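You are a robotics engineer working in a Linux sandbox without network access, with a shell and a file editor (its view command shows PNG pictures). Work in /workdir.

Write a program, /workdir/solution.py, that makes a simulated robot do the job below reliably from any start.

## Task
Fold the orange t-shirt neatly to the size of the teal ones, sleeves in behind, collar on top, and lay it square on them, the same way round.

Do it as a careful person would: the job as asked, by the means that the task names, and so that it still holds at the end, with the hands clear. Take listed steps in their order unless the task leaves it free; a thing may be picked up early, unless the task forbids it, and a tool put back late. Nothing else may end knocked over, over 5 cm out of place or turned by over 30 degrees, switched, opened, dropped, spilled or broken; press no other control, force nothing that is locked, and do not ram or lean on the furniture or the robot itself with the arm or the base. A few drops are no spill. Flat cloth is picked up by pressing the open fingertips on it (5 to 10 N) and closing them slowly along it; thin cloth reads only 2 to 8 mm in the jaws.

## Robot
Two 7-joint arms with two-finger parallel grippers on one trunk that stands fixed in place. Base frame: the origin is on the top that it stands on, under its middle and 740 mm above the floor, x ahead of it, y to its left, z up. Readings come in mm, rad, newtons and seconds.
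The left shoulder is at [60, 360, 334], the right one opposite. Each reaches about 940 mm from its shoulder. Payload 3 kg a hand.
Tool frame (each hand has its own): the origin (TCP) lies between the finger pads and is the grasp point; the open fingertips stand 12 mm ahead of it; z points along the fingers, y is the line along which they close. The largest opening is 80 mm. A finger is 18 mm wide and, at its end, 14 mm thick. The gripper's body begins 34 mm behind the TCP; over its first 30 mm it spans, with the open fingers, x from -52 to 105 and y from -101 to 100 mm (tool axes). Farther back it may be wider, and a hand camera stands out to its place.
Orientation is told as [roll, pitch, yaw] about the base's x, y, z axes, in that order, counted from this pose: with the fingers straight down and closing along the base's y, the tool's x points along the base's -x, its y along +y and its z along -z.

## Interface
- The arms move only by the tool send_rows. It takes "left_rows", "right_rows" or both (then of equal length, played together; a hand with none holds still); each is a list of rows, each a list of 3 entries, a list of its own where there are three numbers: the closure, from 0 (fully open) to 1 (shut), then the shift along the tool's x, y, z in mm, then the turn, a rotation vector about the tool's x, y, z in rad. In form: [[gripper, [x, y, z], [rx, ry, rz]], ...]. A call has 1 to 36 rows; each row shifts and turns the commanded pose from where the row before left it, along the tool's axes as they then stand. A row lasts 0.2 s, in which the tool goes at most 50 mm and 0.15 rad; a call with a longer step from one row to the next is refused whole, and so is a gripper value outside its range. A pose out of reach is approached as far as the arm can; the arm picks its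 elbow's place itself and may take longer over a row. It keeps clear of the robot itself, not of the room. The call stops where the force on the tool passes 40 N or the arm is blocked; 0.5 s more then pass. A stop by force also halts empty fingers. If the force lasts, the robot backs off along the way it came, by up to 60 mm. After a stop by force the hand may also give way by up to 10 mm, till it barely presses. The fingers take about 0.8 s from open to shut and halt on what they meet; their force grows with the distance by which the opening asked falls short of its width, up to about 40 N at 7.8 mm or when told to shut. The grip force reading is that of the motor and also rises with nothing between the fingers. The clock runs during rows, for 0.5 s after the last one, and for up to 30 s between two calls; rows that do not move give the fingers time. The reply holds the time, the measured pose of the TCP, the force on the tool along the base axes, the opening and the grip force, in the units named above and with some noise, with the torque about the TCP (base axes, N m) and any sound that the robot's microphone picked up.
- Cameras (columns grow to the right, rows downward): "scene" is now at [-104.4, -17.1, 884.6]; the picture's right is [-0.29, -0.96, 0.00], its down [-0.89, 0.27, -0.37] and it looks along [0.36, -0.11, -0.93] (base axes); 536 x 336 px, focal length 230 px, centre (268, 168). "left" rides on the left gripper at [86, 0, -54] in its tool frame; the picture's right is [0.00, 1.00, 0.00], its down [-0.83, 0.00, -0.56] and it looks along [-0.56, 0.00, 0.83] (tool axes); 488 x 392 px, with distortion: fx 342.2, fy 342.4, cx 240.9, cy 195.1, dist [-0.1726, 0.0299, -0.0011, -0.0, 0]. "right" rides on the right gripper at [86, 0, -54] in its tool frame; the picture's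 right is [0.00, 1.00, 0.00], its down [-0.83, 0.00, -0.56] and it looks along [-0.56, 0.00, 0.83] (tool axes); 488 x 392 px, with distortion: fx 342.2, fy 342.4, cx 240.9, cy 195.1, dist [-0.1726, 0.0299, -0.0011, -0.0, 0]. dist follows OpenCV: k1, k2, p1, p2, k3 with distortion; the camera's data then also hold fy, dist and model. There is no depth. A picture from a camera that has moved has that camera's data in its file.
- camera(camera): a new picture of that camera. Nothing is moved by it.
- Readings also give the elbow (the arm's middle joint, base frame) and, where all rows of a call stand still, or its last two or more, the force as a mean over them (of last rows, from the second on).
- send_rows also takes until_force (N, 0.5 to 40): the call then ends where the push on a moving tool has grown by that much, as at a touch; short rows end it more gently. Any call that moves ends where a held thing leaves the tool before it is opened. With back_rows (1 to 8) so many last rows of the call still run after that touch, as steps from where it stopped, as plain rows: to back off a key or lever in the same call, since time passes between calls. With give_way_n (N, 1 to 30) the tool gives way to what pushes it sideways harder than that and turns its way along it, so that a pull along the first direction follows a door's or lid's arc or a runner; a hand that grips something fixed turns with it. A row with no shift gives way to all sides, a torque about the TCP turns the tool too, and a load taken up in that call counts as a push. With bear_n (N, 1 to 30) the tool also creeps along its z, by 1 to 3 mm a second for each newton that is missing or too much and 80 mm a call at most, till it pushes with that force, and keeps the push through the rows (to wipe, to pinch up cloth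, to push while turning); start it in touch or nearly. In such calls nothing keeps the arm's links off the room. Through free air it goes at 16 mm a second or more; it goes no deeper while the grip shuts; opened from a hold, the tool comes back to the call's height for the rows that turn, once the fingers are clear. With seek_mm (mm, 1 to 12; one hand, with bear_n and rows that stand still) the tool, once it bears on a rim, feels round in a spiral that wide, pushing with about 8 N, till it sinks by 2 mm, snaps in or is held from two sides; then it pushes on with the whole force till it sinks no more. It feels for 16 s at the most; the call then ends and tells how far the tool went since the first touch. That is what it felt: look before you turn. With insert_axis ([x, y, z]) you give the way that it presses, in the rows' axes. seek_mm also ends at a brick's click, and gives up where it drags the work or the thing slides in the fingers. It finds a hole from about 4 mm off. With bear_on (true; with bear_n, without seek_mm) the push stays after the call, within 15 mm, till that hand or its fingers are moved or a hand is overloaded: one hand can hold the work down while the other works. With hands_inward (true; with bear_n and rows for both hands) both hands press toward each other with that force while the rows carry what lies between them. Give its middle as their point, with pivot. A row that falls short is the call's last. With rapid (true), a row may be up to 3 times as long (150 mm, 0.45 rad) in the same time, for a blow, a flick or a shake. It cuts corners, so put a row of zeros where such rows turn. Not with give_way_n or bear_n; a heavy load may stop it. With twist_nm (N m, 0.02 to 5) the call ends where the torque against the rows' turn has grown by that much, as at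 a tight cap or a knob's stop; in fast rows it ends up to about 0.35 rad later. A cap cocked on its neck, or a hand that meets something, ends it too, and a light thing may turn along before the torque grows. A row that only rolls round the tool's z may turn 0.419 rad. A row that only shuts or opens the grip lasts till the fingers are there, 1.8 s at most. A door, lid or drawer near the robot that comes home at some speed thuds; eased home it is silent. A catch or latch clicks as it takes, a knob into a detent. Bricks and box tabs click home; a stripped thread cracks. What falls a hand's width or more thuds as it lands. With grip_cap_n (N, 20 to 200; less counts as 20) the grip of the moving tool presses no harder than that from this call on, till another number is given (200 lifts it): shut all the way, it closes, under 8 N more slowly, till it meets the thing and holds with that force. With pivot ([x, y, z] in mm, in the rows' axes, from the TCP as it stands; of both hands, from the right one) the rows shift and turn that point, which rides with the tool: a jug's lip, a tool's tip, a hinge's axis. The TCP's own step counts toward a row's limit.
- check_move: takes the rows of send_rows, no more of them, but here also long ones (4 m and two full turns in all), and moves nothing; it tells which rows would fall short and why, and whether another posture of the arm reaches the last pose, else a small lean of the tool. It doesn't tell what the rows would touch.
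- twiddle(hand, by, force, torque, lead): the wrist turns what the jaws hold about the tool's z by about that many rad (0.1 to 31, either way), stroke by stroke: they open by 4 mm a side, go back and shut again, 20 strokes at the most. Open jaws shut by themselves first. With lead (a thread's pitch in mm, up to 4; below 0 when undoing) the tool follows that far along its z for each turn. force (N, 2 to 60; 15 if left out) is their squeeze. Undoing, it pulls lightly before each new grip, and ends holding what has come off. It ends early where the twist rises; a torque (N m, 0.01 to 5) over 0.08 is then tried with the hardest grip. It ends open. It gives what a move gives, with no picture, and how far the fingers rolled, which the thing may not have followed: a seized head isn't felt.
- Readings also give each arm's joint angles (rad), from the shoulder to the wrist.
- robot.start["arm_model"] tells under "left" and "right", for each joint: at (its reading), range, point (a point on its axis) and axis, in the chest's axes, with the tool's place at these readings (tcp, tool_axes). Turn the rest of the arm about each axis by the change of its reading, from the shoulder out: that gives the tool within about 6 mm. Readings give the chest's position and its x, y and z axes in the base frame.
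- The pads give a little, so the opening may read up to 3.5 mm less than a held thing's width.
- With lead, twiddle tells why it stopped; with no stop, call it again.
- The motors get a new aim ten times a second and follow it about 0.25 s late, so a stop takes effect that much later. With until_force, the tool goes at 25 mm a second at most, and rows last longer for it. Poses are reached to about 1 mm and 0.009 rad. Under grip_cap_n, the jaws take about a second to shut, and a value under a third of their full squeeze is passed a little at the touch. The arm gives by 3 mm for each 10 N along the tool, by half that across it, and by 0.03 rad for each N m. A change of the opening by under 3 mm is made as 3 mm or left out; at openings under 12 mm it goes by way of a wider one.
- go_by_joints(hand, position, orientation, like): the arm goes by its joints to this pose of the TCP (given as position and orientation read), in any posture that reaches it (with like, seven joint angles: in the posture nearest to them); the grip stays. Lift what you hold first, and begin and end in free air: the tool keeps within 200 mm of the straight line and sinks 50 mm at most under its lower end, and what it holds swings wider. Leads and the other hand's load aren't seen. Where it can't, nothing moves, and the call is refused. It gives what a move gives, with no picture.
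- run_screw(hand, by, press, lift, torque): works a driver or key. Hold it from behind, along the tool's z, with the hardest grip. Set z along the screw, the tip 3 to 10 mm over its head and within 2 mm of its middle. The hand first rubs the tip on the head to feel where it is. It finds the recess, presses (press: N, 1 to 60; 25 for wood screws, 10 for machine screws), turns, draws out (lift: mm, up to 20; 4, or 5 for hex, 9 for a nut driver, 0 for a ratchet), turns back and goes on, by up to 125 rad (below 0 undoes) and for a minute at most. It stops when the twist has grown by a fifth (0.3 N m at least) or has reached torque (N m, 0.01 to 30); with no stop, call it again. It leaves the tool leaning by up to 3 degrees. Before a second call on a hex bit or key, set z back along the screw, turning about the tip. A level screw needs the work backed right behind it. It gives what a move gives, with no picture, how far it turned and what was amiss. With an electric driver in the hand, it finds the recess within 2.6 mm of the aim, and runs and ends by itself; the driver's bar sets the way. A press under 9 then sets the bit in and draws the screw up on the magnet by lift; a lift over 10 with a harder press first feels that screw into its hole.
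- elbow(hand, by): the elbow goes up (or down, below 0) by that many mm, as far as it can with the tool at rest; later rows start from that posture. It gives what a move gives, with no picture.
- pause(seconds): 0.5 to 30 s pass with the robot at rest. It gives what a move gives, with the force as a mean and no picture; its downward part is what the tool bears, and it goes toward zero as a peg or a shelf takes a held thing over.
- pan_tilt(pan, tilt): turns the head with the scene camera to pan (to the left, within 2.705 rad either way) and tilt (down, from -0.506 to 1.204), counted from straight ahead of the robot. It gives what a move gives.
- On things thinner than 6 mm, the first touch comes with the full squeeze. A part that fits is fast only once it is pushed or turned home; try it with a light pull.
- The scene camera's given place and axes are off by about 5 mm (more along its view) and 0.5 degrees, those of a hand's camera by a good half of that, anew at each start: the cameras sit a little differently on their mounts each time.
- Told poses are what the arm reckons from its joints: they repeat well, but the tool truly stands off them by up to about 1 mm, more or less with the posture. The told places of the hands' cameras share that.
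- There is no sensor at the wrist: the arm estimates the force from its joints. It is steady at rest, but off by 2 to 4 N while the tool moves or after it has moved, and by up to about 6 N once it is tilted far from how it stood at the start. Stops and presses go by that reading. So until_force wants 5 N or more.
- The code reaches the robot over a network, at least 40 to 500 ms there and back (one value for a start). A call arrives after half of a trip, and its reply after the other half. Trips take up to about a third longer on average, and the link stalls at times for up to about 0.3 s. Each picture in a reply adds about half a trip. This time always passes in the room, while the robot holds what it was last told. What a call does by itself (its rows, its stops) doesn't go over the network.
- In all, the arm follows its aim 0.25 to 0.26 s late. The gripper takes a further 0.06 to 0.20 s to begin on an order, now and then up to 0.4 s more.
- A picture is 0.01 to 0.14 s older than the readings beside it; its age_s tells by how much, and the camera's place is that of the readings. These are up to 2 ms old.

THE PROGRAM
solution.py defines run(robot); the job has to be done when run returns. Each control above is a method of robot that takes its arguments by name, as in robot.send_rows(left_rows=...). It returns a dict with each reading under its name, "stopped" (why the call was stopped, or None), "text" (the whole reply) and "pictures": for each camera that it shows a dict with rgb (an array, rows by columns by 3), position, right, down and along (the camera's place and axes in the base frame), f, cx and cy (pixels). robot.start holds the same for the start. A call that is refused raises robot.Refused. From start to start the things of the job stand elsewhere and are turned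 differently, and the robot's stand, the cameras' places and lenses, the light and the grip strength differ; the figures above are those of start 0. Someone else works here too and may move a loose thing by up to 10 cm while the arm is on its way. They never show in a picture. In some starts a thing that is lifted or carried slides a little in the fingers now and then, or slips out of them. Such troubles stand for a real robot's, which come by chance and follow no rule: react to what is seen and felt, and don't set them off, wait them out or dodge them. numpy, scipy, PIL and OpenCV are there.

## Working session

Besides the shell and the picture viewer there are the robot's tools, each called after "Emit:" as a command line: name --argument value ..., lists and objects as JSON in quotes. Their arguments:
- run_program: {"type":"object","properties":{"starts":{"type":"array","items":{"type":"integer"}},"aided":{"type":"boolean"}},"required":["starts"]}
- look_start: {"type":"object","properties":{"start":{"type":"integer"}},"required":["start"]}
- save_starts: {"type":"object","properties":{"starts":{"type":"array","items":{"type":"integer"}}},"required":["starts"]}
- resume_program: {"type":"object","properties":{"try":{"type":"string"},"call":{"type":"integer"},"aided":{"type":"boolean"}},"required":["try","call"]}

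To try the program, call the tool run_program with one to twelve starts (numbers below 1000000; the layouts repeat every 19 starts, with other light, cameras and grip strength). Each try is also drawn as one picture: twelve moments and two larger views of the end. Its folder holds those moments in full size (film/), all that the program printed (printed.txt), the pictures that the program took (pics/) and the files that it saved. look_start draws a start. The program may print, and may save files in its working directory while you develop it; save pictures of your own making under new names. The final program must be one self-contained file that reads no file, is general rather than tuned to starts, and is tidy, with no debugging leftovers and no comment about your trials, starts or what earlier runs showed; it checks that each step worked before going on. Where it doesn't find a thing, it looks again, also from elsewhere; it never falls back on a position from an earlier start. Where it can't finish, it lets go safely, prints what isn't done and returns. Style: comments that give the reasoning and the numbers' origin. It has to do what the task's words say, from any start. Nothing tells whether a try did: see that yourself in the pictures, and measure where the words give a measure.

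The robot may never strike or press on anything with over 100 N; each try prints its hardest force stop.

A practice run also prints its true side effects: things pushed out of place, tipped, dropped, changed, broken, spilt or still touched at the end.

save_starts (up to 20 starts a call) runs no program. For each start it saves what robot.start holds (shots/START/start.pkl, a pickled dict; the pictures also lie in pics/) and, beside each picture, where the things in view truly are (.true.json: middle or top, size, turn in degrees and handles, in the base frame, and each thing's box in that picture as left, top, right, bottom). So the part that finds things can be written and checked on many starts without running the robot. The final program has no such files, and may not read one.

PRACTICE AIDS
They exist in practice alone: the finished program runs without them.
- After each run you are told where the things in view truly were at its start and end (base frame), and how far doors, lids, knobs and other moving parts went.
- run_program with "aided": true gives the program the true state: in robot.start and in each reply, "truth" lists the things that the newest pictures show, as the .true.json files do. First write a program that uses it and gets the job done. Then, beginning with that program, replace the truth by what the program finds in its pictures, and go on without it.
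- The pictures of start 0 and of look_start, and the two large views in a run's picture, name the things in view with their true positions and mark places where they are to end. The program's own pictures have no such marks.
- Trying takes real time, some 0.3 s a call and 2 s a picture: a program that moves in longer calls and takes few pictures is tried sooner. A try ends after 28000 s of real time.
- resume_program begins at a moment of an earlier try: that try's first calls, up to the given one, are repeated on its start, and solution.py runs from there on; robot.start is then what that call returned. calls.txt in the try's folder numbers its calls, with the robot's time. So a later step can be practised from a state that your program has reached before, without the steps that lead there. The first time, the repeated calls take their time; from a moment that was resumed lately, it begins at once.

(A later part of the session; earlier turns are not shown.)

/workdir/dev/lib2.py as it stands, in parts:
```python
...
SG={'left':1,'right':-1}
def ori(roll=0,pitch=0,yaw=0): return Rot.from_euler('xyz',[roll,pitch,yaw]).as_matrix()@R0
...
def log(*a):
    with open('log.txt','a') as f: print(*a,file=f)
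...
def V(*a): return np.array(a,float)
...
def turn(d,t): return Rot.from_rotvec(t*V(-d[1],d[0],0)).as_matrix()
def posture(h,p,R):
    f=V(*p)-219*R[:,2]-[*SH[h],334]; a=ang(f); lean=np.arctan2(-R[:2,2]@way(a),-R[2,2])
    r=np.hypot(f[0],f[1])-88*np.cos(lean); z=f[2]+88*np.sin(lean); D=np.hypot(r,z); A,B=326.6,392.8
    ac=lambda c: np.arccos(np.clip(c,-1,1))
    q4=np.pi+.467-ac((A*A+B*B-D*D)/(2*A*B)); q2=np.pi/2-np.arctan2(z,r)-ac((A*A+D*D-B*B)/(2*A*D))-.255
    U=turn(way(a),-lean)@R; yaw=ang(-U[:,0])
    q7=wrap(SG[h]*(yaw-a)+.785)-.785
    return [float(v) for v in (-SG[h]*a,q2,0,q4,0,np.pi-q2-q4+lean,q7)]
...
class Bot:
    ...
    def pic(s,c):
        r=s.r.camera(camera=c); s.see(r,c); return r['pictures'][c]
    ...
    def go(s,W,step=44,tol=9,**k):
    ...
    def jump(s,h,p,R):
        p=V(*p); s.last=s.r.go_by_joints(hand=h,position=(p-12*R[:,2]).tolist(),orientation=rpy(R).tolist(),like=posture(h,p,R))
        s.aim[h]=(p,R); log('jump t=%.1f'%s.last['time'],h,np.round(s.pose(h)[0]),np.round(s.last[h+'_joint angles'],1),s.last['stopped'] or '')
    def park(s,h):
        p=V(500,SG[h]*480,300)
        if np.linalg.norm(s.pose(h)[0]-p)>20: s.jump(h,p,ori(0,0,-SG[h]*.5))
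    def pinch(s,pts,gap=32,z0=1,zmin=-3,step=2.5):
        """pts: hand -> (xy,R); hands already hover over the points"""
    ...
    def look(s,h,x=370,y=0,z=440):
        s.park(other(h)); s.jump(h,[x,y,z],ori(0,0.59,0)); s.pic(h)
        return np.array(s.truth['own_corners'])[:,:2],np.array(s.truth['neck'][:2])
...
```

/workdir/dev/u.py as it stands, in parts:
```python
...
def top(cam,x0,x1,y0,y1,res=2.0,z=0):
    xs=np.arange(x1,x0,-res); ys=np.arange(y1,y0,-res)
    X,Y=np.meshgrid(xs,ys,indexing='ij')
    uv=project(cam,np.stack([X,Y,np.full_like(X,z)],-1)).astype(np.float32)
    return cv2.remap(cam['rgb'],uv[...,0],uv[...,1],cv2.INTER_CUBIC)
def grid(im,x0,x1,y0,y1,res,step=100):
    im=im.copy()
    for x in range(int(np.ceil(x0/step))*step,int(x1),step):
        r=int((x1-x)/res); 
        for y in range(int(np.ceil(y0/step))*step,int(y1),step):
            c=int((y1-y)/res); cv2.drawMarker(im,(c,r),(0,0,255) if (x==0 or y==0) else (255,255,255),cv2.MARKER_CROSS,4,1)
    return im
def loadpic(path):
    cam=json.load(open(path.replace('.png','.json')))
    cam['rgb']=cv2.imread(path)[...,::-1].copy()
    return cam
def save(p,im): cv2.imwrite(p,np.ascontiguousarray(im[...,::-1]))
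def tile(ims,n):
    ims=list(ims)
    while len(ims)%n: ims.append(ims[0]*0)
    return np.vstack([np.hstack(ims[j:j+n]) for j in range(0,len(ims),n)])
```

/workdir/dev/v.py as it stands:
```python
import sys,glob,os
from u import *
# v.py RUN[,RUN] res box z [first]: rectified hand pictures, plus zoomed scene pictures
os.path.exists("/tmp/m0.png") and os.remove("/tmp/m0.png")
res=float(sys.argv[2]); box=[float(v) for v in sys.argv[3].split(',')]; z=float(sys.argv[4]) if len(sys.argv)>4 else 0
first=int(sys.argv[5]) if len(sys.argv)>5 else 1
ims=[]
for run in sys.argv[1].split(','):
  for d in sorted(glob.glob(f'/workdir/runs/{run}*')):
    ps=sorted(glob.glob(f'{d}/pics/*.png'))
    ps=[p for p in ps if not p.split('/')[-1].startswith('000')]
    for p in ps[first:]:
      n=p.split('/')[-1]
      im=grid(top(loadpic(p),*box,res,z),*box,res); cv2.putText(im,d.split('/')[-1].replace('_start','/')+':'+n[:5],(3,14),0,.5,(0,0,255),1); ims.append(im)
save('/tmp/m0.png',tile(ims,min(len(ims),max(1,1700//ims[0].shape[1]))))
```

View /tmp/m0.png

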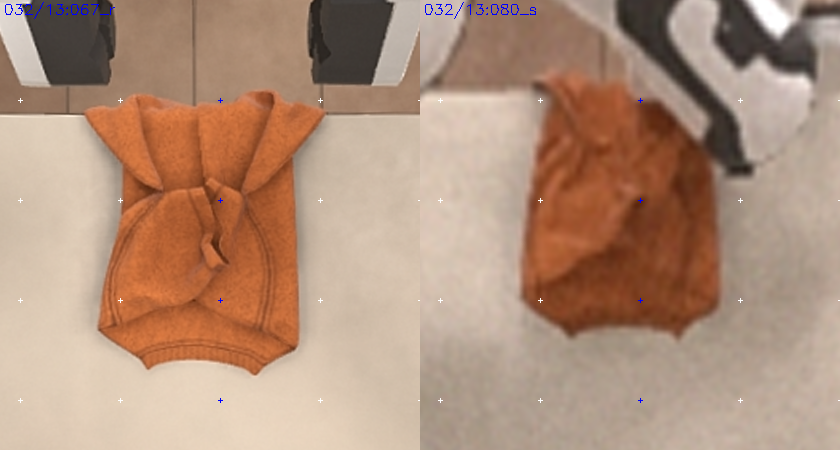

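```bash
cd /workdir; cat > dev/e19.py <<'E'
def job(robot):
    b=Bot(robot); h='right'; R=ori(0,0,np.pi/2)
    b.jump(h,[400,12,110],R); b.pinch({h:((400,12),R)},gap=30)
    b.go({h:[([398,12,8],),([335,12,6],),(None,None,.6),([335,12,90],)]},step=25)
    cs,nk=b.look(h,x=400); b.park(h)
    S=dict(zip(('right','left'),sorted(cs[:2],key=lambda c:c[1])))
    R={h:ori(0,0,-sg*np.pi/4) for h,sg in SG.items()}; P={h:S[h]-V(8,sg*6) for h,sg in SG.items()}
    for h in SG: b.jump(h,[*P[h],120],R[h])
    b.pinch({h:(P[h],R[h]) for h in SG},gap=36)
    def two(pts,**k): b.go({h:[([x,sg*w,z],turn((-1,0),t)@ori(0,0,-sg*np.pi/2)) for x,w,z,t in pts] for h,sg in SG.items()},**k)
    two([(450,145,100,0),(450,147,520,0),(570,148,500,0)]); b.pic('scene')
    two([(560,148,200,0),(470,148,60,0),(250,148,25,0),(240,148,12,.2)],step=40)
    b.go({h:[(None,None,.55),(b.aim[h][0]+[-15,0,15],),(b.aim[h][0]+[-15,SG[h]*20,110],)] for h in SG})
    b.look('right',x=400)
E
cat dev/lib2.py dev/e19.py > solution.py
```

```text
(no output)
```

Emit:
resume_program --try "011_start13" --call 25 --aided true

```text
start 13: the program ran to its end; ended at 123 s after 19 calls; force stops 0; side effects: kite tee is still touched; picture: runs/033_start13/film.png
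truly, at the start (base frame, mm): orange t-shirt middle [288.0, 42.0, 22.0], its own corners (two of the hem, then the upper outer ends) [[326.0, 82.0, 3.0], [286.0, 35.0, 2.0], [234.0, 87.0, 1.0], [371.0, -49.0, 2.0]], the middle of its top edge [258.0, -8.0, 2.0], 22% lying open; folded teal t-shirt middle [300.0, 484.0, 31.0], turned 68.0 degrees; folded teal t-shirt middle [290.0, 480.0, 10.0], turned 66.0 degrees
truly, at the end (base frame, mm): orange t-shirt middle [433.0, -10.0, -30.0], its own corners (two of the hem, then the upper outer ends) [[245.0, 157.0, 8.0], [248.0, -135.0, 11.0], [538.0, -196.0, -82.0], [541.0, 168.0, -93.0]], the middle of its top edge [500.0, -10.0, -158.0], 62% lying open; nail brush middle [-160.0, -310.0, 17.0], turned 102.0 degrees
```

```bash
cd /workdir/dev; cat > lg.sh <<'E'
for d in /workdir/runs/$1*; do echo "== $d"; grep -v '^jump' $d/log.txt | sed 's/q\[[^]]*\]//g; s/  */ /g' | cut -c1-${2:-150}; tail -1 $d/calls.txt; done
E
sh lg.sh 033; python3 v.py 033 1.2 60,620,-280,280 0 1
```

```text
== /workdir/runs/033_start13
t=79.5 r=2 n=3 r [400. 12. 15.] e1 F0 g29.4 
t=80.8 r=7 n=3 r [400. 13. 3.] e2 F4 g29.4 
t=86.4 r=51 n=1 r [401. 12. 3.] e2 F4 g2.4 
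t=93.6 r=64 n=9 r [335. 12. 90.] e1 F-0 g32.4 
pic right [[505, 118, -2], [517, -79, -8], [210, -228, 8], [205, 240, 5]] [126.0, 18.0, 2.0] 0.85 39.0
t=108.6 r=2 n=3 l [496. 113. 14.] e1 F1 g35.8 r [510. -73. 14.] e1 F1 g36.4 
t=109.9 r=8 n=3 l [497. 112. 3.] e2 F5 g35.8 r [509. -73. 2.] e1 F4 g36.2 
t=111.5 r=17 n=1 l [497. 111. 3.] e2 F4 g2.0 r [509. -73. 2.] e1 F3 g1.3 
t=115.9 r=35 n=19 l [570. 148. 501.] e1 F0 g1.7 r [ 571. -148. 500.] e1 F-1 g1.3 
pic scene [[570, 152, 499], [576, -140, 490], [638, -195, 159], [664, 150, 161]] [636.0, -6.0, 96.0] 0.21 503.0
t=121.2 r=27 n=21 l [240. 148. 13.] e1 F1 g1.7 r [ 241. -148. 12.] e1 F0 g1.3 
t=122.6 r=7 n=5 l [239. 149. 13.] e111 F1 g35.8 r [ 239. -148. 14.] e111 F0 g36.2 
SHORT ["left hand out of reach, approached as far as the arm can: row 2 (row 2: the arm would meet the robot's body; short by 20.0 mm and 0.0 rad)", "
ABORT short
44 122.8 s camera
```

View /tmp/m0.png

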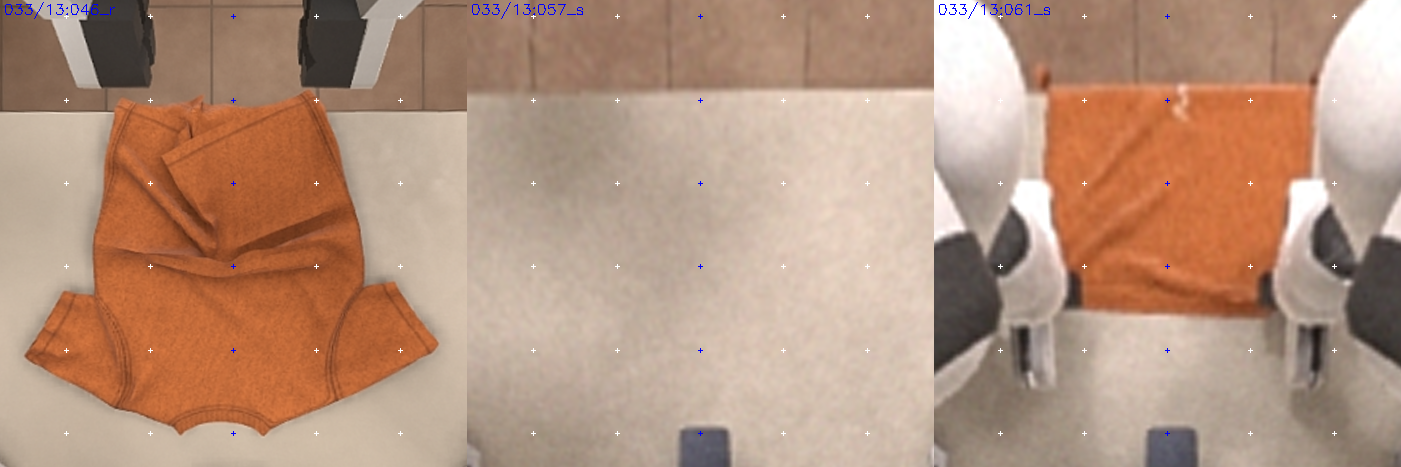

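```bash
cd /workdir/dev; python3 v.py 009,010 2.6 0,600,-380,380 0 0; grep pic ../runs/020_start13/log.txt; grep pic ../runs/018_start13/log.txt
```

```text
pic right [[524, 61, -87], [524, -7, -66], [270, 29, 18], [302, 57, 25]] [166.0, 30.0, 3.0] 0.49 35.0
pic scene [[524, 55, -33], [519, -25, -23], [256, 23, 120], [289, 58, 78]] [214.0, 32.0, 185.0] 0.43 191.0
pic right [[523, 55, -34], [519, -25, -23], [416, -34, 8], [324, 80, 18]] [471.0, 34.0, 13.0] 0.33 50.0
pic left [[498, 167, 13], [495, -136, 13], [161, -210, 9], [181, 241, 5]] [67.0, 23.0, 2.0] 0.94 22.0
pic left [[498, 167, 13], [484, -120, 15], [176, 25, 24], [181, 241, 5]] [69.0, 18.0, 2.0] 0.8 32.0
pic right [[502, 160, 13], [476, -10, 19], [177, 25, 23], [181, 241, 5]] [70.0, 19.0, 2.0] 0.76 29.0
pic right [[502, 94, 7], [476, -10, 19], [179, 24, 21], [210, 54, 25]] [72.0, 22.0, 2.0] 0.58 36.0
```

View /tmp/m0.png

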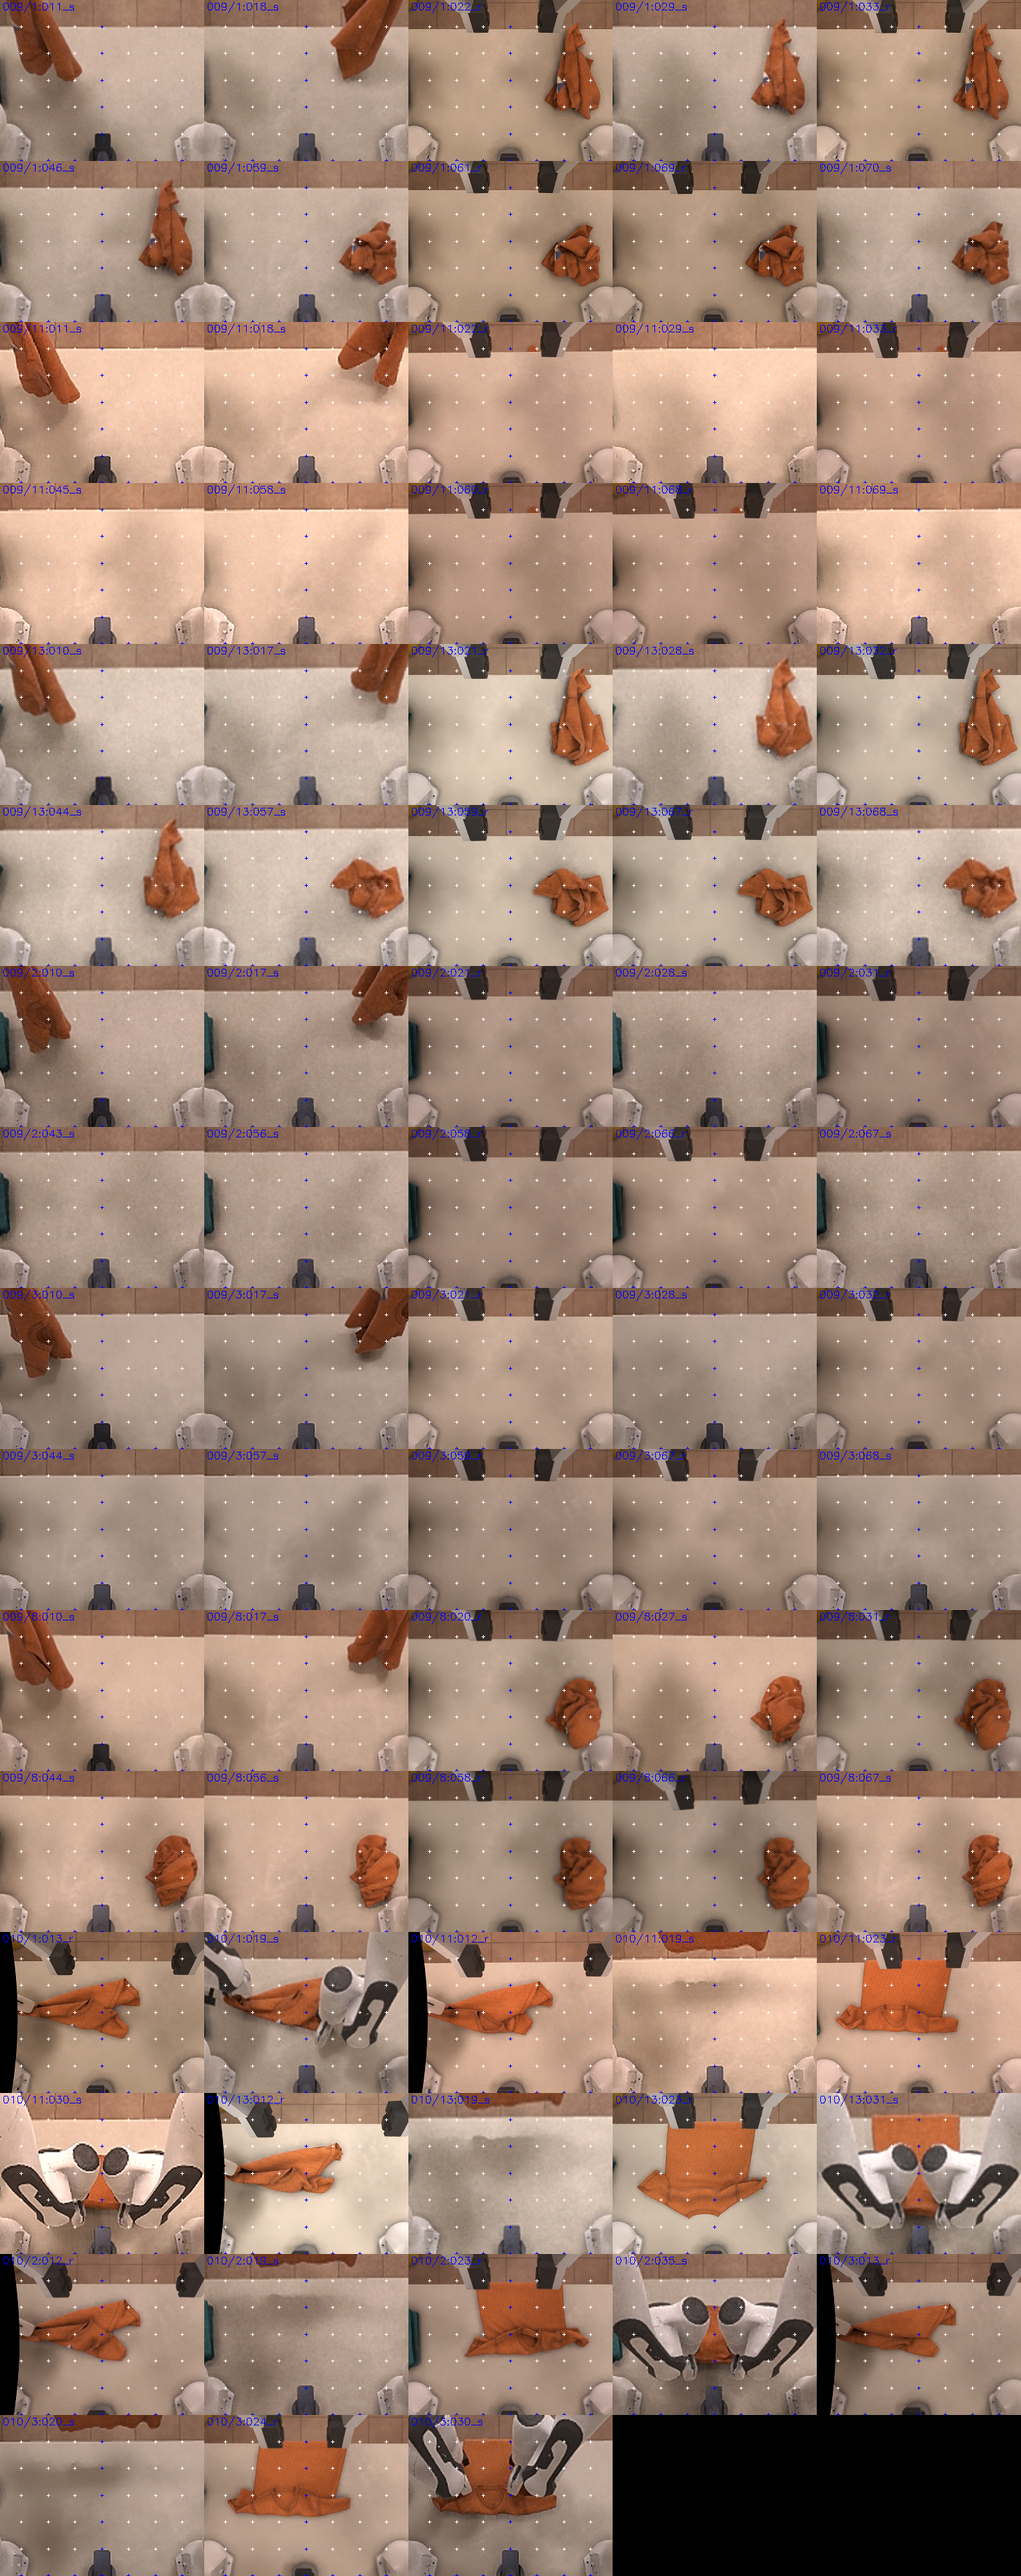

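```bash
cd /workdir/dev; python3 - <<'E'
from u import *
ims=[]
for r,n in (('11','023'),('2','023'),('3','024')):
    ims.append(grid(top(loadpic(f'../runs/010_start{r}/pics/{n}_right.png'),180,500,-290,290,1.05,8),180,500,-290,290,1.05))
save('/tmp/m0.png',tile(ims,3))
E
for s in 11 2 3; do grep -n camera ../runs/010_start$s/calls.txt | tr '\n' ' '; grep pic ../runs/010_start$s/log.txt | sed -n 4p; done
```

```text
9:9 30.0 s camera 14:14 42.1 s camera 17:17 52.0 s camera 22:22 68.5 s camera pic right [[520, 188, -78], [514, -116, -40], [273, -138, 19], [284, 305, 16]] [333.0, 88.0, 6.0] 0.66 28.0
9:9 29.0 s camera 14:14 39.5 s camera 17:17 48.8 s camera 26:26 68.0 s camera pic right [[515, 127, -48], [518, -173, -87], [280, -280, 23], [236, 159, 9]] [325.0, -74.0, 11.0] 0.62 40.0
9:9 36.2 s camera 14:14 47.9 s camera 17:17 58.2 s camera 22:22 67.0 s camera pic right [[513, 147, -67], [511, -157, -16], [287, -163, 19], [278, 278, 10]] [330.0, 70.0, 6.0] 0.67 24.0
```

View /tmp/m0.png

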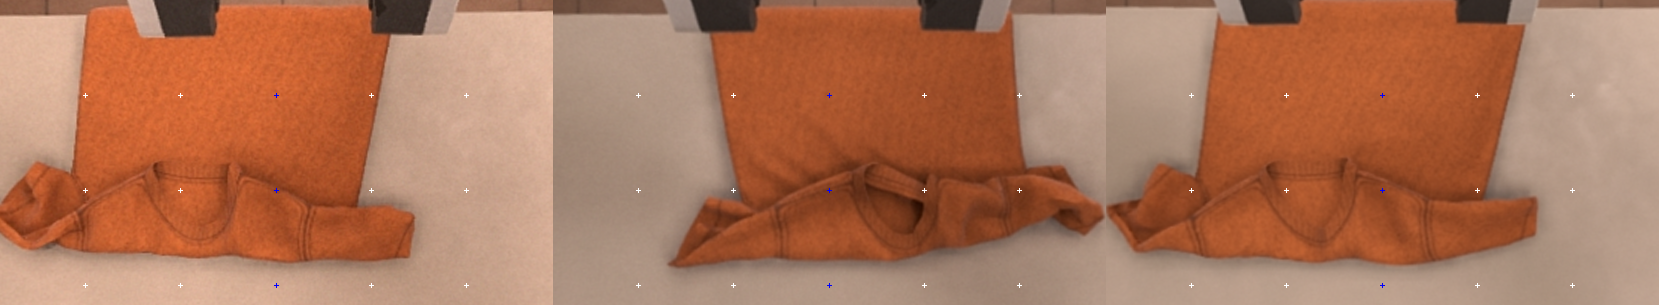

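```bash
cd /workdir; cat > dev/e20.py <<'E'
def job(robot):
    b=Bot(robot)
    def O(sg,t): return turn((1,0),t)@ori(0,0,-sg*np.pi/2)
    def two(pts,**k): b.go({h:[([x,sg*w,z],O(sg,t)) for x,w,z,t in pts] for h,sg in SG.items()},**k)
    def off(x,w,z,t): b.go({h:[(None,None,.55),(b.aim[h][0]+[0,0,40],),([x,sg*w,z],O(sg,t))] for h,sg in SG.items()})
    two([(240,148,40,.2),(200,148,130,.4),(185,148,270,.45),(185,146,70,.45)],step=40); off(300,200,220,.1)
    cs,nk=b.look('right',x=400); b.park('right')
    P={h:nk+[-30,sg*116] for h,sg in SG.items()}
    for h,sg in SG.items(): b.jump(h,[*P[h],130],O(sg,0))
    b.pinch({h:(P[h],O(sg,0)) for h,sg in SG.items()},gap=40)
    two([(nk[0]-60,115,150,0),(300,115,440,0),(230,115,440,.1),(230,115,400,.1),(300,115,345,0),(440,115,290,0)],step=36); b.pic('scene')
    two([(400,115,275,0),(300,115,235,.1),(220,115,170,.3),(160,115,90,.4),(128,115,32,.42)],step=30); off(260,190,200,.1)
    b.look('right',x=380)
E
cat dev/lib2.py dev/e20.py > solution.py
```

```text
(no output)
```

Emit:
resume_program --try "033_start13" --call 42 --aided true

```text
start 13: the program ran to its end; ended at 123 s after 2 calls; force stops 0; side effects: kite tee is still touched; picture: runs/034_start13/film.png
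truly, at the start (base frame, mm): orange t-shirt middle [288.0, 42.0, 22.0], its own corners (two of the hem, then the upper outer ends) [[326.0, 82.0, 3.0], [286.0, 35.0, 2.0], [234.0, 87.0, 1.0], [371.0, -49.0, 2.0]], the middle of its top edge [258.0, -8.0, 2.0], 22% lying open; folded teal t-shirt middle [300.0, 484.0, 31.0], turned 68.0 degrees; folded teal t-shirt middle [290.0, 480.0, 10.0], turned 66.0 degrees
truly, at the end (base frame, mm): orange t-shirt middle [428.0, -11.0, -23.0], its own corners (two of the hem, then the upper outer ends) [[240.0, 152.0, 26.0], [245.0, -138.0, 19.0], [540.0, -198.0, -68.0], [530.0, 197.0, -75.0]], the middle of its top edge [503.0, -11.0, -147.0], 64% lying open; folded teal t-shirt middle [290.0, 480.0, 10.0], turned 66.0 degrees; folded teal t-shirt middle [300.0, 484.0, 31.0], turned 68.0 degrees; nail brush middle [-160.0, -310.0, 17.0], turned 102.0 degrees
```

```bash
cd /workdir/dev; sh lg.sh 034; python3 v.py 034 1.3 20,560,-280,280 0 0
```

```text
== /workdir/runs/034_start13
t=123.0 r=9 n=16 l [240. 148. 28.] e70 F0 g1.7 r [ 240. -147. 24.] e72 F-0 g1.3 
SHORT ["right hand out of reach, approached as far as the arm can: row 2 (row 2: the arm can't take that pose from this posture; short by 7.0 mm and 0
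ABORT short
44 123.2 s camera
```

View /tmp/m0.png

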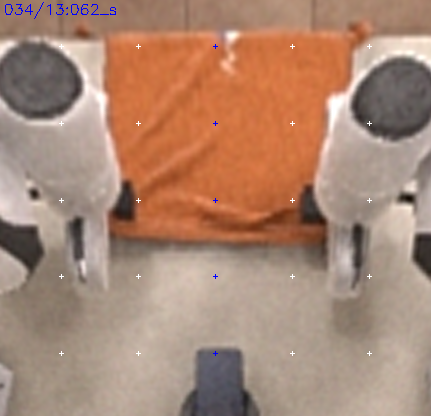

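```bash
cd /workdir; tail -8 runs/033_start13/log.txt | cut -c1-420; cat runs/034_start13/log.txt | cut -c1-500; grep -v jump runs/031_start13/log.txt | sed -n 10,24p | cut -c1-200
```

```text
t=109.9 r=8 n=3 l [497. 112.   3.] e2 F5 g35.8 q[ 0.5  0.5  0.   2.3 -0.   0.3 -0.3] r [509. -73.   2.] e1 F4 g36.2 q[ 0.5  0.6  0.   2.2 -0.   0.3 -0.2] 
t=111.5 r=17 n=1 l [497. 111.   3.] e2 F4 g2.0 q[ 0.5  0.5  0.   2.3 -0.   0.3 -0.2] r [509. -73.   2.] e1 F3 g1.3 q[ 0.5  0.6  0.   2.2 -0.   0.3 -0.2] 
t=115.9 r=35 n=19 l [570. 148. 501.] e1 F0 g1.7 q[ 0.2 -0.   0.2  1.6  0.   1.5 -1.2] r [ 571. -148.  500.] e1 F-1 g1.3 q[ 0.2 -0.   0.2  1.6  0.   1.5 -1.2] 
pic scene [[570, 152, 499], [576, -140, 490], [638, -195, 159], [664, 150, 161]] [636.0, -6.0, 96.0] 0.21 503.0
t=121.2 r=27 n=21 l [240. 148.  13.] e1 F1 g1.7 q[ 1.8  0.5 -1.   3.  -0.7 -0.4  0. ] r [ 241. -148.   12.] e1 F0 g1.3 q[ 1.8  0.5 -0.9  3.  -0.6 -0.4  0. ] 
t=122.6 r=7 n=5 l [239. 149.  13.] e111 F1 g35.8 q[ 1.9  0.5 -1.   3.  -0.7 -0.4  0. ] r [ 239. -148.   14.] e111 F0 g36.2 q[ 1.9  0.5 -1.   3.  -0.7 -0.4  0. ] 
SHORT ["left hand out of reach, approached as far as the arm can: row 2 (row 2: the arm would meet the robot's body; short by 20.0 mm and 0.0 rad)", "right hand out of reach, approached as far as the arm can: row 2 (row 2: the arm would meet the robot's body; short by 19.0 mm and 0.0 rad)"]
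ABORT short
t=123.0 r=9 n=16 l [240. 148.  28.] e70 F0 g1.7 q[ 0.6  0.2  0.1  3.  -0.7 -0.  -0.2] r [ 240. -147.   24.] e72 F-0 g1.3 q[ 1.1  0.2 -0.4  3.  -0.9 -0.1 -0. ] 
SHORT ["right hand out of reach, approached as far as the arm can: row 2 (row 2: the arm can't take that pose from this posture; short by 7.0 mm and 0.105 rad)"]
ABORT short
SHORT ['right hand out of reach, approached as far as the arm can: row 1 (row 1: joint 4 at its end (1 is at the shoulder); short by 16.0 mm and 0.0 rad)']
RES try 1.57 0.25 0
t=32.5 r=3 n=5 l [200.  80. 131.] e1 F0 g80.0 q[ 1.  -0.2  0.1  2.9  0.4  0.7 -0.9] r [200. -80. 130.] e0 F0 g80.0 q[ 1.  -0.2  0.1  2.9  0.4  0.7 -0.9] 
RES ok 200 130
t=34.4 r=5 n=3 l [130.  80.  40.] e0 F-0 g80.0 q[ 0.8  0.1  0.6  2.9  0.8  0.3 -1. ] r [130. -80.  40.] e1 F-1 g80.0 q[ 1.1  0.1  0.2  2.9  0.9  0.3 -1.1] 
RES ok 130 40
t=35.9 r=11 n=2 l [89. 81. 15.] e1 F-0 g80.0 q[ 0.6  0.3  0.8  2.9  0.8  0.  -0.9] r [ 90. -80.  15.] e0 F-2 g80.0 q[ 1.2  0.2  0.4  2.9  1.2  0.2 -1.2] 
RES ok 90 15
t=37.2 r=6 n=3 l [ 90.  80. 121.] e1 F-1 g80.0 q[ 0.6 -0.5  1.   3.   1.   0.8 -1. ] r [ 90. -81. 120.] e1 F-0 g80.0 q[ 1.1 -0.3  0.3  3.   0.7  0.6 -0.7] 
RES ok 90 120
t=38.4 r=2 n=3 l [110.  80. 230.] e1 F-1 g80.0 q[ 0.6 -0.9  0.7  2.9  0.8  1.2 -0.9] r [110. -81. 230.] e1 F-2 g80.0 q[ 1.1 -0.7  0.2  2.9  0.4  1.  -0.6] 
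RES ok 110 230
t=40.0 r=3 n=5 l [300. 170. 250.] e1 F-1 g80.0 q[ 0.2 -0.6  0.4  2.7  0.4  1.2 -1.2] r [ 300. -171.  250.] e1 F-2 g80.0 q[ 0.7 -0.5 -0.1  2.8  0.1  1.1 -1. ] 
RES try 1.57 0.5 0
t=52.2 r=3 n=5 l [199.  80. 130.] e1 F-2 g80.0 q[ 1.  -0.1 -0.1  2.8  0.5  0.9 -1. ] r [199. -81. 129.] e1 F0 g80.0 q[ 0.9 -0.1  0.   2.8  0.5  0.9 -1.1] 
```

```bash
cd /workdir; tail -6 runs/033_start13/calls.txt; cat >> dev/lib2.py <<'E'
def pair(h,p,t0=0,yaw=np.pi/2):
    """closing along x, camera outward; the wrist leans away from the robot as far as the elbow needs"""
    for t in np.arange(t0,.8,.03):
        R=turn((1,0),t)@ori(0,0,-SG[h]*yaw)
        if posture(h,p,R)[3]<2.92: break
    return R
def two(b,pts,yc=0,**k):
    W={}
    for h,sg in SG.items():
        W[h]=[]; last=b.aim[h][0]
        for x,w,z,*t in pts:
            q=V(x,yc+sg*w,z); n=int(np.ceil(np.linalg.norm(q-last)/110))
            W[h]+=[(last+(q-last)*j/n,pair(h,last+(q-last)*j/n,*t)) for j in range(1,n+1)]; last=q
    n=min(len(w) for w in W.values())
    if any(len(w)!=n for w in W.values()): W={h:[(V(x,yc+sg*w,z),pair(h,V(x,yc+sg*w,z),*t)) for x,w,z,*t in pts] for h,sg in SG.items()}
    b.go(W,**k)
def off(b,x,w,z,yc=0):
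    b.go({h:[(None,None,.55),(b.aim[h][0]+[0,0,35],),([x,yc+sg*w,z],pair(h,[x,yc+sg*w,z]))] for h,sg in SG.items()},tol=30)
E
cat > dev/e20.py <<'E'
def job(robot):
    b=Bot(robot)
    two(b,[(540,148,300),(430,148,200),(260,148,220),(200,140,280),(195,115,80)],step=40); off(b,330,200,260)
    cs,nk=b.look('right',x=400); b.park('right')
    P={h:nk+[-30,sg*116] for h,sg in SG.items()}
    for h,sg in SG.items(): b.jump(h,[*P[h],130],ori(0,0,-sg*np.pi/2))
    b.pinch({h:(P[h],ori(0,0,-sg*np.pi/2)) for h,sg in SG.items()},gap=40)
    two(b,[(nk[0]-60,115,150),(300,115,440),(240,115,440),(240,115,400),(310,115,345),(440,115,295)],step=36); b.pic('scene')
    two(b,[(400,115,280),(300,115,240),(225,115,175),(175,115,95),(148,115,32)],step=30); off(b,300,190,220)
    b.look('right',x=380)
E
cat dev/lib2.py dev/e20.py > solution.py
```

```text
39 111.5 s send_rows
40 115.9 s send_rows
41 116.0 s camera
42 121.2 s send_rows
43 122.6 s send_rows
44 122.8 s camera
```

Emit:
resume_program --try "033_start13" --call 41 --aided true

```text
start 13: the program ran to its end; ended at 162 s after 18 calls; force stops 0; side effects: none; picture: runs/035_start13/film.png
truly, at the start (base frame, mm): orange t-shirt middle [288.0, 42.0, 22.0], its own corners (two of the hem, then the upper outer ends) [[326.0, 82.0, 3.0], [286.0, 35.0, 2.0], [234.0, 87.0, 1.0], [371.0, -49.0, 2.0]], the middle of its top edge [258.0, -8.0, 2.0], 22% lying open; folded teal t-shirt middle [300.0, 484.0, 31.0], turned 68.0 degrees; folded teal t-shirt middle [290.0, 480.0, 10.0], turned 66.0 degrees
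truly, at the end (base frame, mm): orange t-shirt middle [250.0, 3.0, 8.0], its own corners (two of the hem, then the upper outer ends) [[301.0, 163.0, 2.0], [292.0, -155.0, 4.0], [236.0, -154.0, 26.0], [156.0, 209.0, 8.0]], the middle of its top edge [173.0, -3.0, 14.0], 60% lying open; folded teal t-shirt middle [300.0, 484.0, 31.0], turned 68.0 degrees; folded teal t-shirt middle [290.0, 480.0, 10.0], turned 66.0 degrees
```

```bash
cd /workdir/dev; sh lg.sh 035; python3 v.py 035 1.3 20,560,-280,280 0 0
```

```text
== /workdir/runs/035_start13
t=122.5 r=28 n=25 l [196. 113. 80.] e3 F-0 g1.6 r [ 195. -115. 80.] e1 F0 g1.3 
t=125.0 r=12 n=7 l [331. 198. 260.] e2 F-0 g35.6 r [ 330. -200. 260.] e1 F0 g36.2 
pic right [[230, 114, 20], [223, -148, 14], [331, -189, 21], [315, 218, 12]] [394.0, -12.0, 2.0] 0.59 48.0
t=139.6 r=3 n=4 l [364. 103. 14.] e1 F1 g39.6 r [ 364. -128. 14.] e1 F0 g40.3 
t=140.9 r=5 n=3 l [365. 103. 3.] e2 F4 g39.7 r [ 364. -128. 2.] e1 F4 g40.3 
t=143.3 r=15 n=1 l [365. 103. 3.] e2 F4 g3.4 r [ 364. -128. 2.] e1 F4 g3.2 
t=149.3 r=36 n=26 l [440. 114. 295.] e1 F-0 g3.4 r [ 440. -115. 295.] e1 F-2 g3.2 
pic scene [[302, 161, 6], [294, -151, 12], [487, -172, 209], [437, 199, 223]] [469.0, -2.0, 271.0] 0.37 312.0
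t=153.6 r=52 n=17 l [147. 115. 32.] e1 F-2 g3.0 r [ 147. -115. 32.] e1 F0 g3.1 
t=156.2 r=35 n=8 l [300. 190. 220.] e0 F-1 g36.0 r [ 300. -189. 220.] e1 F1 g36.1 
pic right [[301, 163, 2], [292, -155, 4], [236, -154, 26], [156, 209, 8]] [173.0, -3.0, 14.0] 0.6 48.0
59 161.8 s camera
```

View /tmp/m0.png

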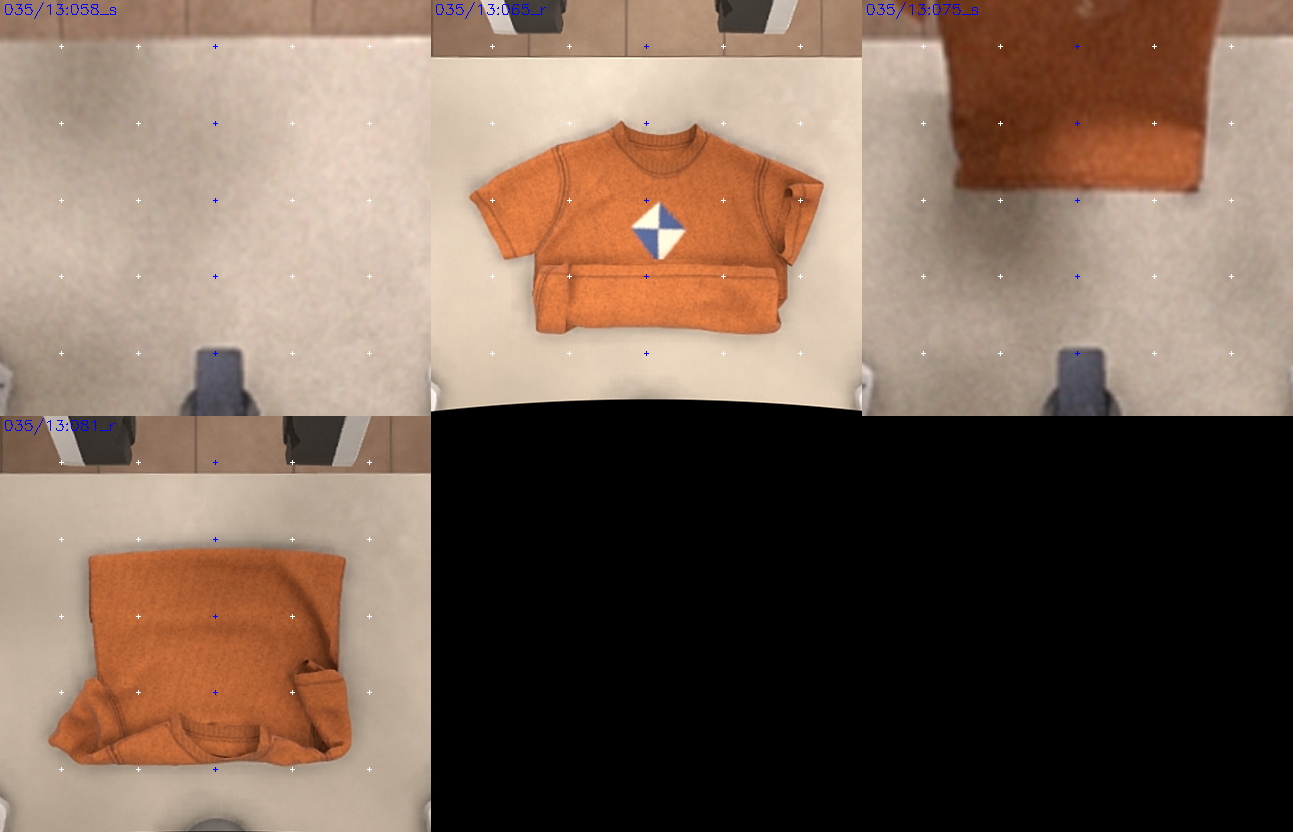

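```bash
cd /workdir; cat > dev/e21.py <<'E'
def job(robot):
    b=Bot(robot); yc=20
    b.park('right')
    R={h:ori(0,0,-sg*np.pi/2) for h,sg in SG.items()}; P={'left':V(283,96),'right':V(266,-56)}
    for h in SG: b.jump(h,[350,yc+SG[h]*150,200],R[h])
    b.go({h:[([*P[h],90],)] for h in SG})
    b.pinch({h:(P[h],R[h]) for h in SG},gap=60)
    two(b,[(290,76,60),(380,76,200),(480,76,430),(560,76,430)],yc,step=36); b.pic('scene')
    two(b,[(560,76,150),(500,76,60),(330,76,50)],yc,step=36); b.pic('scene')
    two(b,[(220,76,110),(160,76,230)],yc,step=30); b.pic('scene')
    two(b,[(190,76,215),(280,76,190),(350,76,130),(395,76,70,.4),(412,76,40,.6)],yc,step=30)
    b.go({h:[(None,None,.45),(b.aim[h][0]+[25,0,25],),(b.aim[h][0]+[35,SG[h]*30,110],R[h])] for h in SG})
    b.look('right',x=400)
E
cat dev/lib2.py dev/e21.py > solution.py
```

```text
(no output)
```

Emit:
resume_program --try "027_start13" --call 48 --aided true

```text
start 13: the program ran to its end; ended at 175 s after 18 calls; force stops 0; side effects: none; picture: runs/036_start13/film.png
truly, at the start (base frame, mm): orange t-shirt middle [288.0, 42.0, 22.0], its own corners (two of the hem, then the upper outer ends) [[326.0, 82.0, 3.0], [286.0, 35.0, 2.0], [234.0, 87.0, 1.0], [371.0, -49.0, 2.0]], the middle of its top edge [258.0, -8.0, 2.0], 22% lying open; folded teal t-shirt middle [300.0, 484.0, 31.0], turned 68.0 degrees; folded teal t-shirt middle [290.0, 480.0, 10.0], turned 66.0 degrees
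truly, at the end (base frame, mm): orange t-shirt middle [340.0, 22.0, 12.0], its own corners (two of the hem, then the upper outer ends) [[380.0, 110.0, 10.0], [392.0, -40.0, 9.0], [403.0, 33.0, 4.0], [396.0, 101.0, 9.0]], the middle of its top edge [470.0, 13.0, 2.0], 35% lying open; folded teal t-shirt middle [300.0, 484.0, 31.0], turned 68.0 degrees; folded teal t-shirt middle [290.0, 480.0, 10.0], turned 66.0 degrees
```

```bash
cd /workdir/dev; sh lg.sh 036; python3 v.py 036 1.3 100,620,-220,260 0 1
```

```text
== /workdir/runs/036_start13
t=140.9 r=2 n=4 l [283. 96. 90.] e0 F0 g36.2 r [266. -56. 90.] e0 F1 g36.2 
t=142.1 r=4 n=3 l [284. 96. 14.] e1 F1 g60.2 r [266. -56. 14.] e0 F2 g60.4 
t=143.4 r=8 n=3 l [284. 96. 4.] e3 F10 g60.1 r [266. -56. 4.] e3 F5 g60.2 
t=146.0 r=19 n=1 l [284. 96. 5.] e4 F8 g4.6 r [267. -56. 4.] e4 F9 g3.8 
t=152.6 r=59 n=20 l [560. 96. 431.] e1 F0 g4.4 r [560. -56. 430.] e1 F-2 g3.8 
pic scene [[631, 64, 61], [647, -65, 54], [578, 29, 348], [589, 21, 378]] [549.0, 18.0, 426.0] 0.12 451.0
t=157.3 r=31 n=19 l [330. 96. 51.] e1 F-1 g4.4 r [330. -56. 50.] e0 F-1 g3.8 
pic scene [[539, 72, -187], [544, -37, -195], [413, 28, 20], [391, 14, 30]] [319.0, 18.0, 47.0] 0.29 70.0
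t=160.5 r=21 n=12 l [161. 97. 230.] e1 F-2 g4.4 r [160. -57. 231.] e1 F-1 g3.8 
pic scene [[381, 103, 17], [393, -49, 8], [196, 23, 147], [207, 25, 176]] [150.0, 19.0, 228.0] 0.36 249.0
t=164.3 r=33 n=15 l [413. 96. 40.] e1 F-1 g4.4 r [412. -56. 41.] e1 F-1 g3.8 
t=167.1 r=21 n=7 l [447. 126. 150.] e0 F-1 g44.4 r [447. -86. 150.] e0 F-1 g43.9 
pic right [[380, 110, 10], [392, -40, 9], [403, 33, 4], [396, 101, 9]] [470.0, 13.0, 2.0] 0.35 34.0
66 175.0 s camera
```

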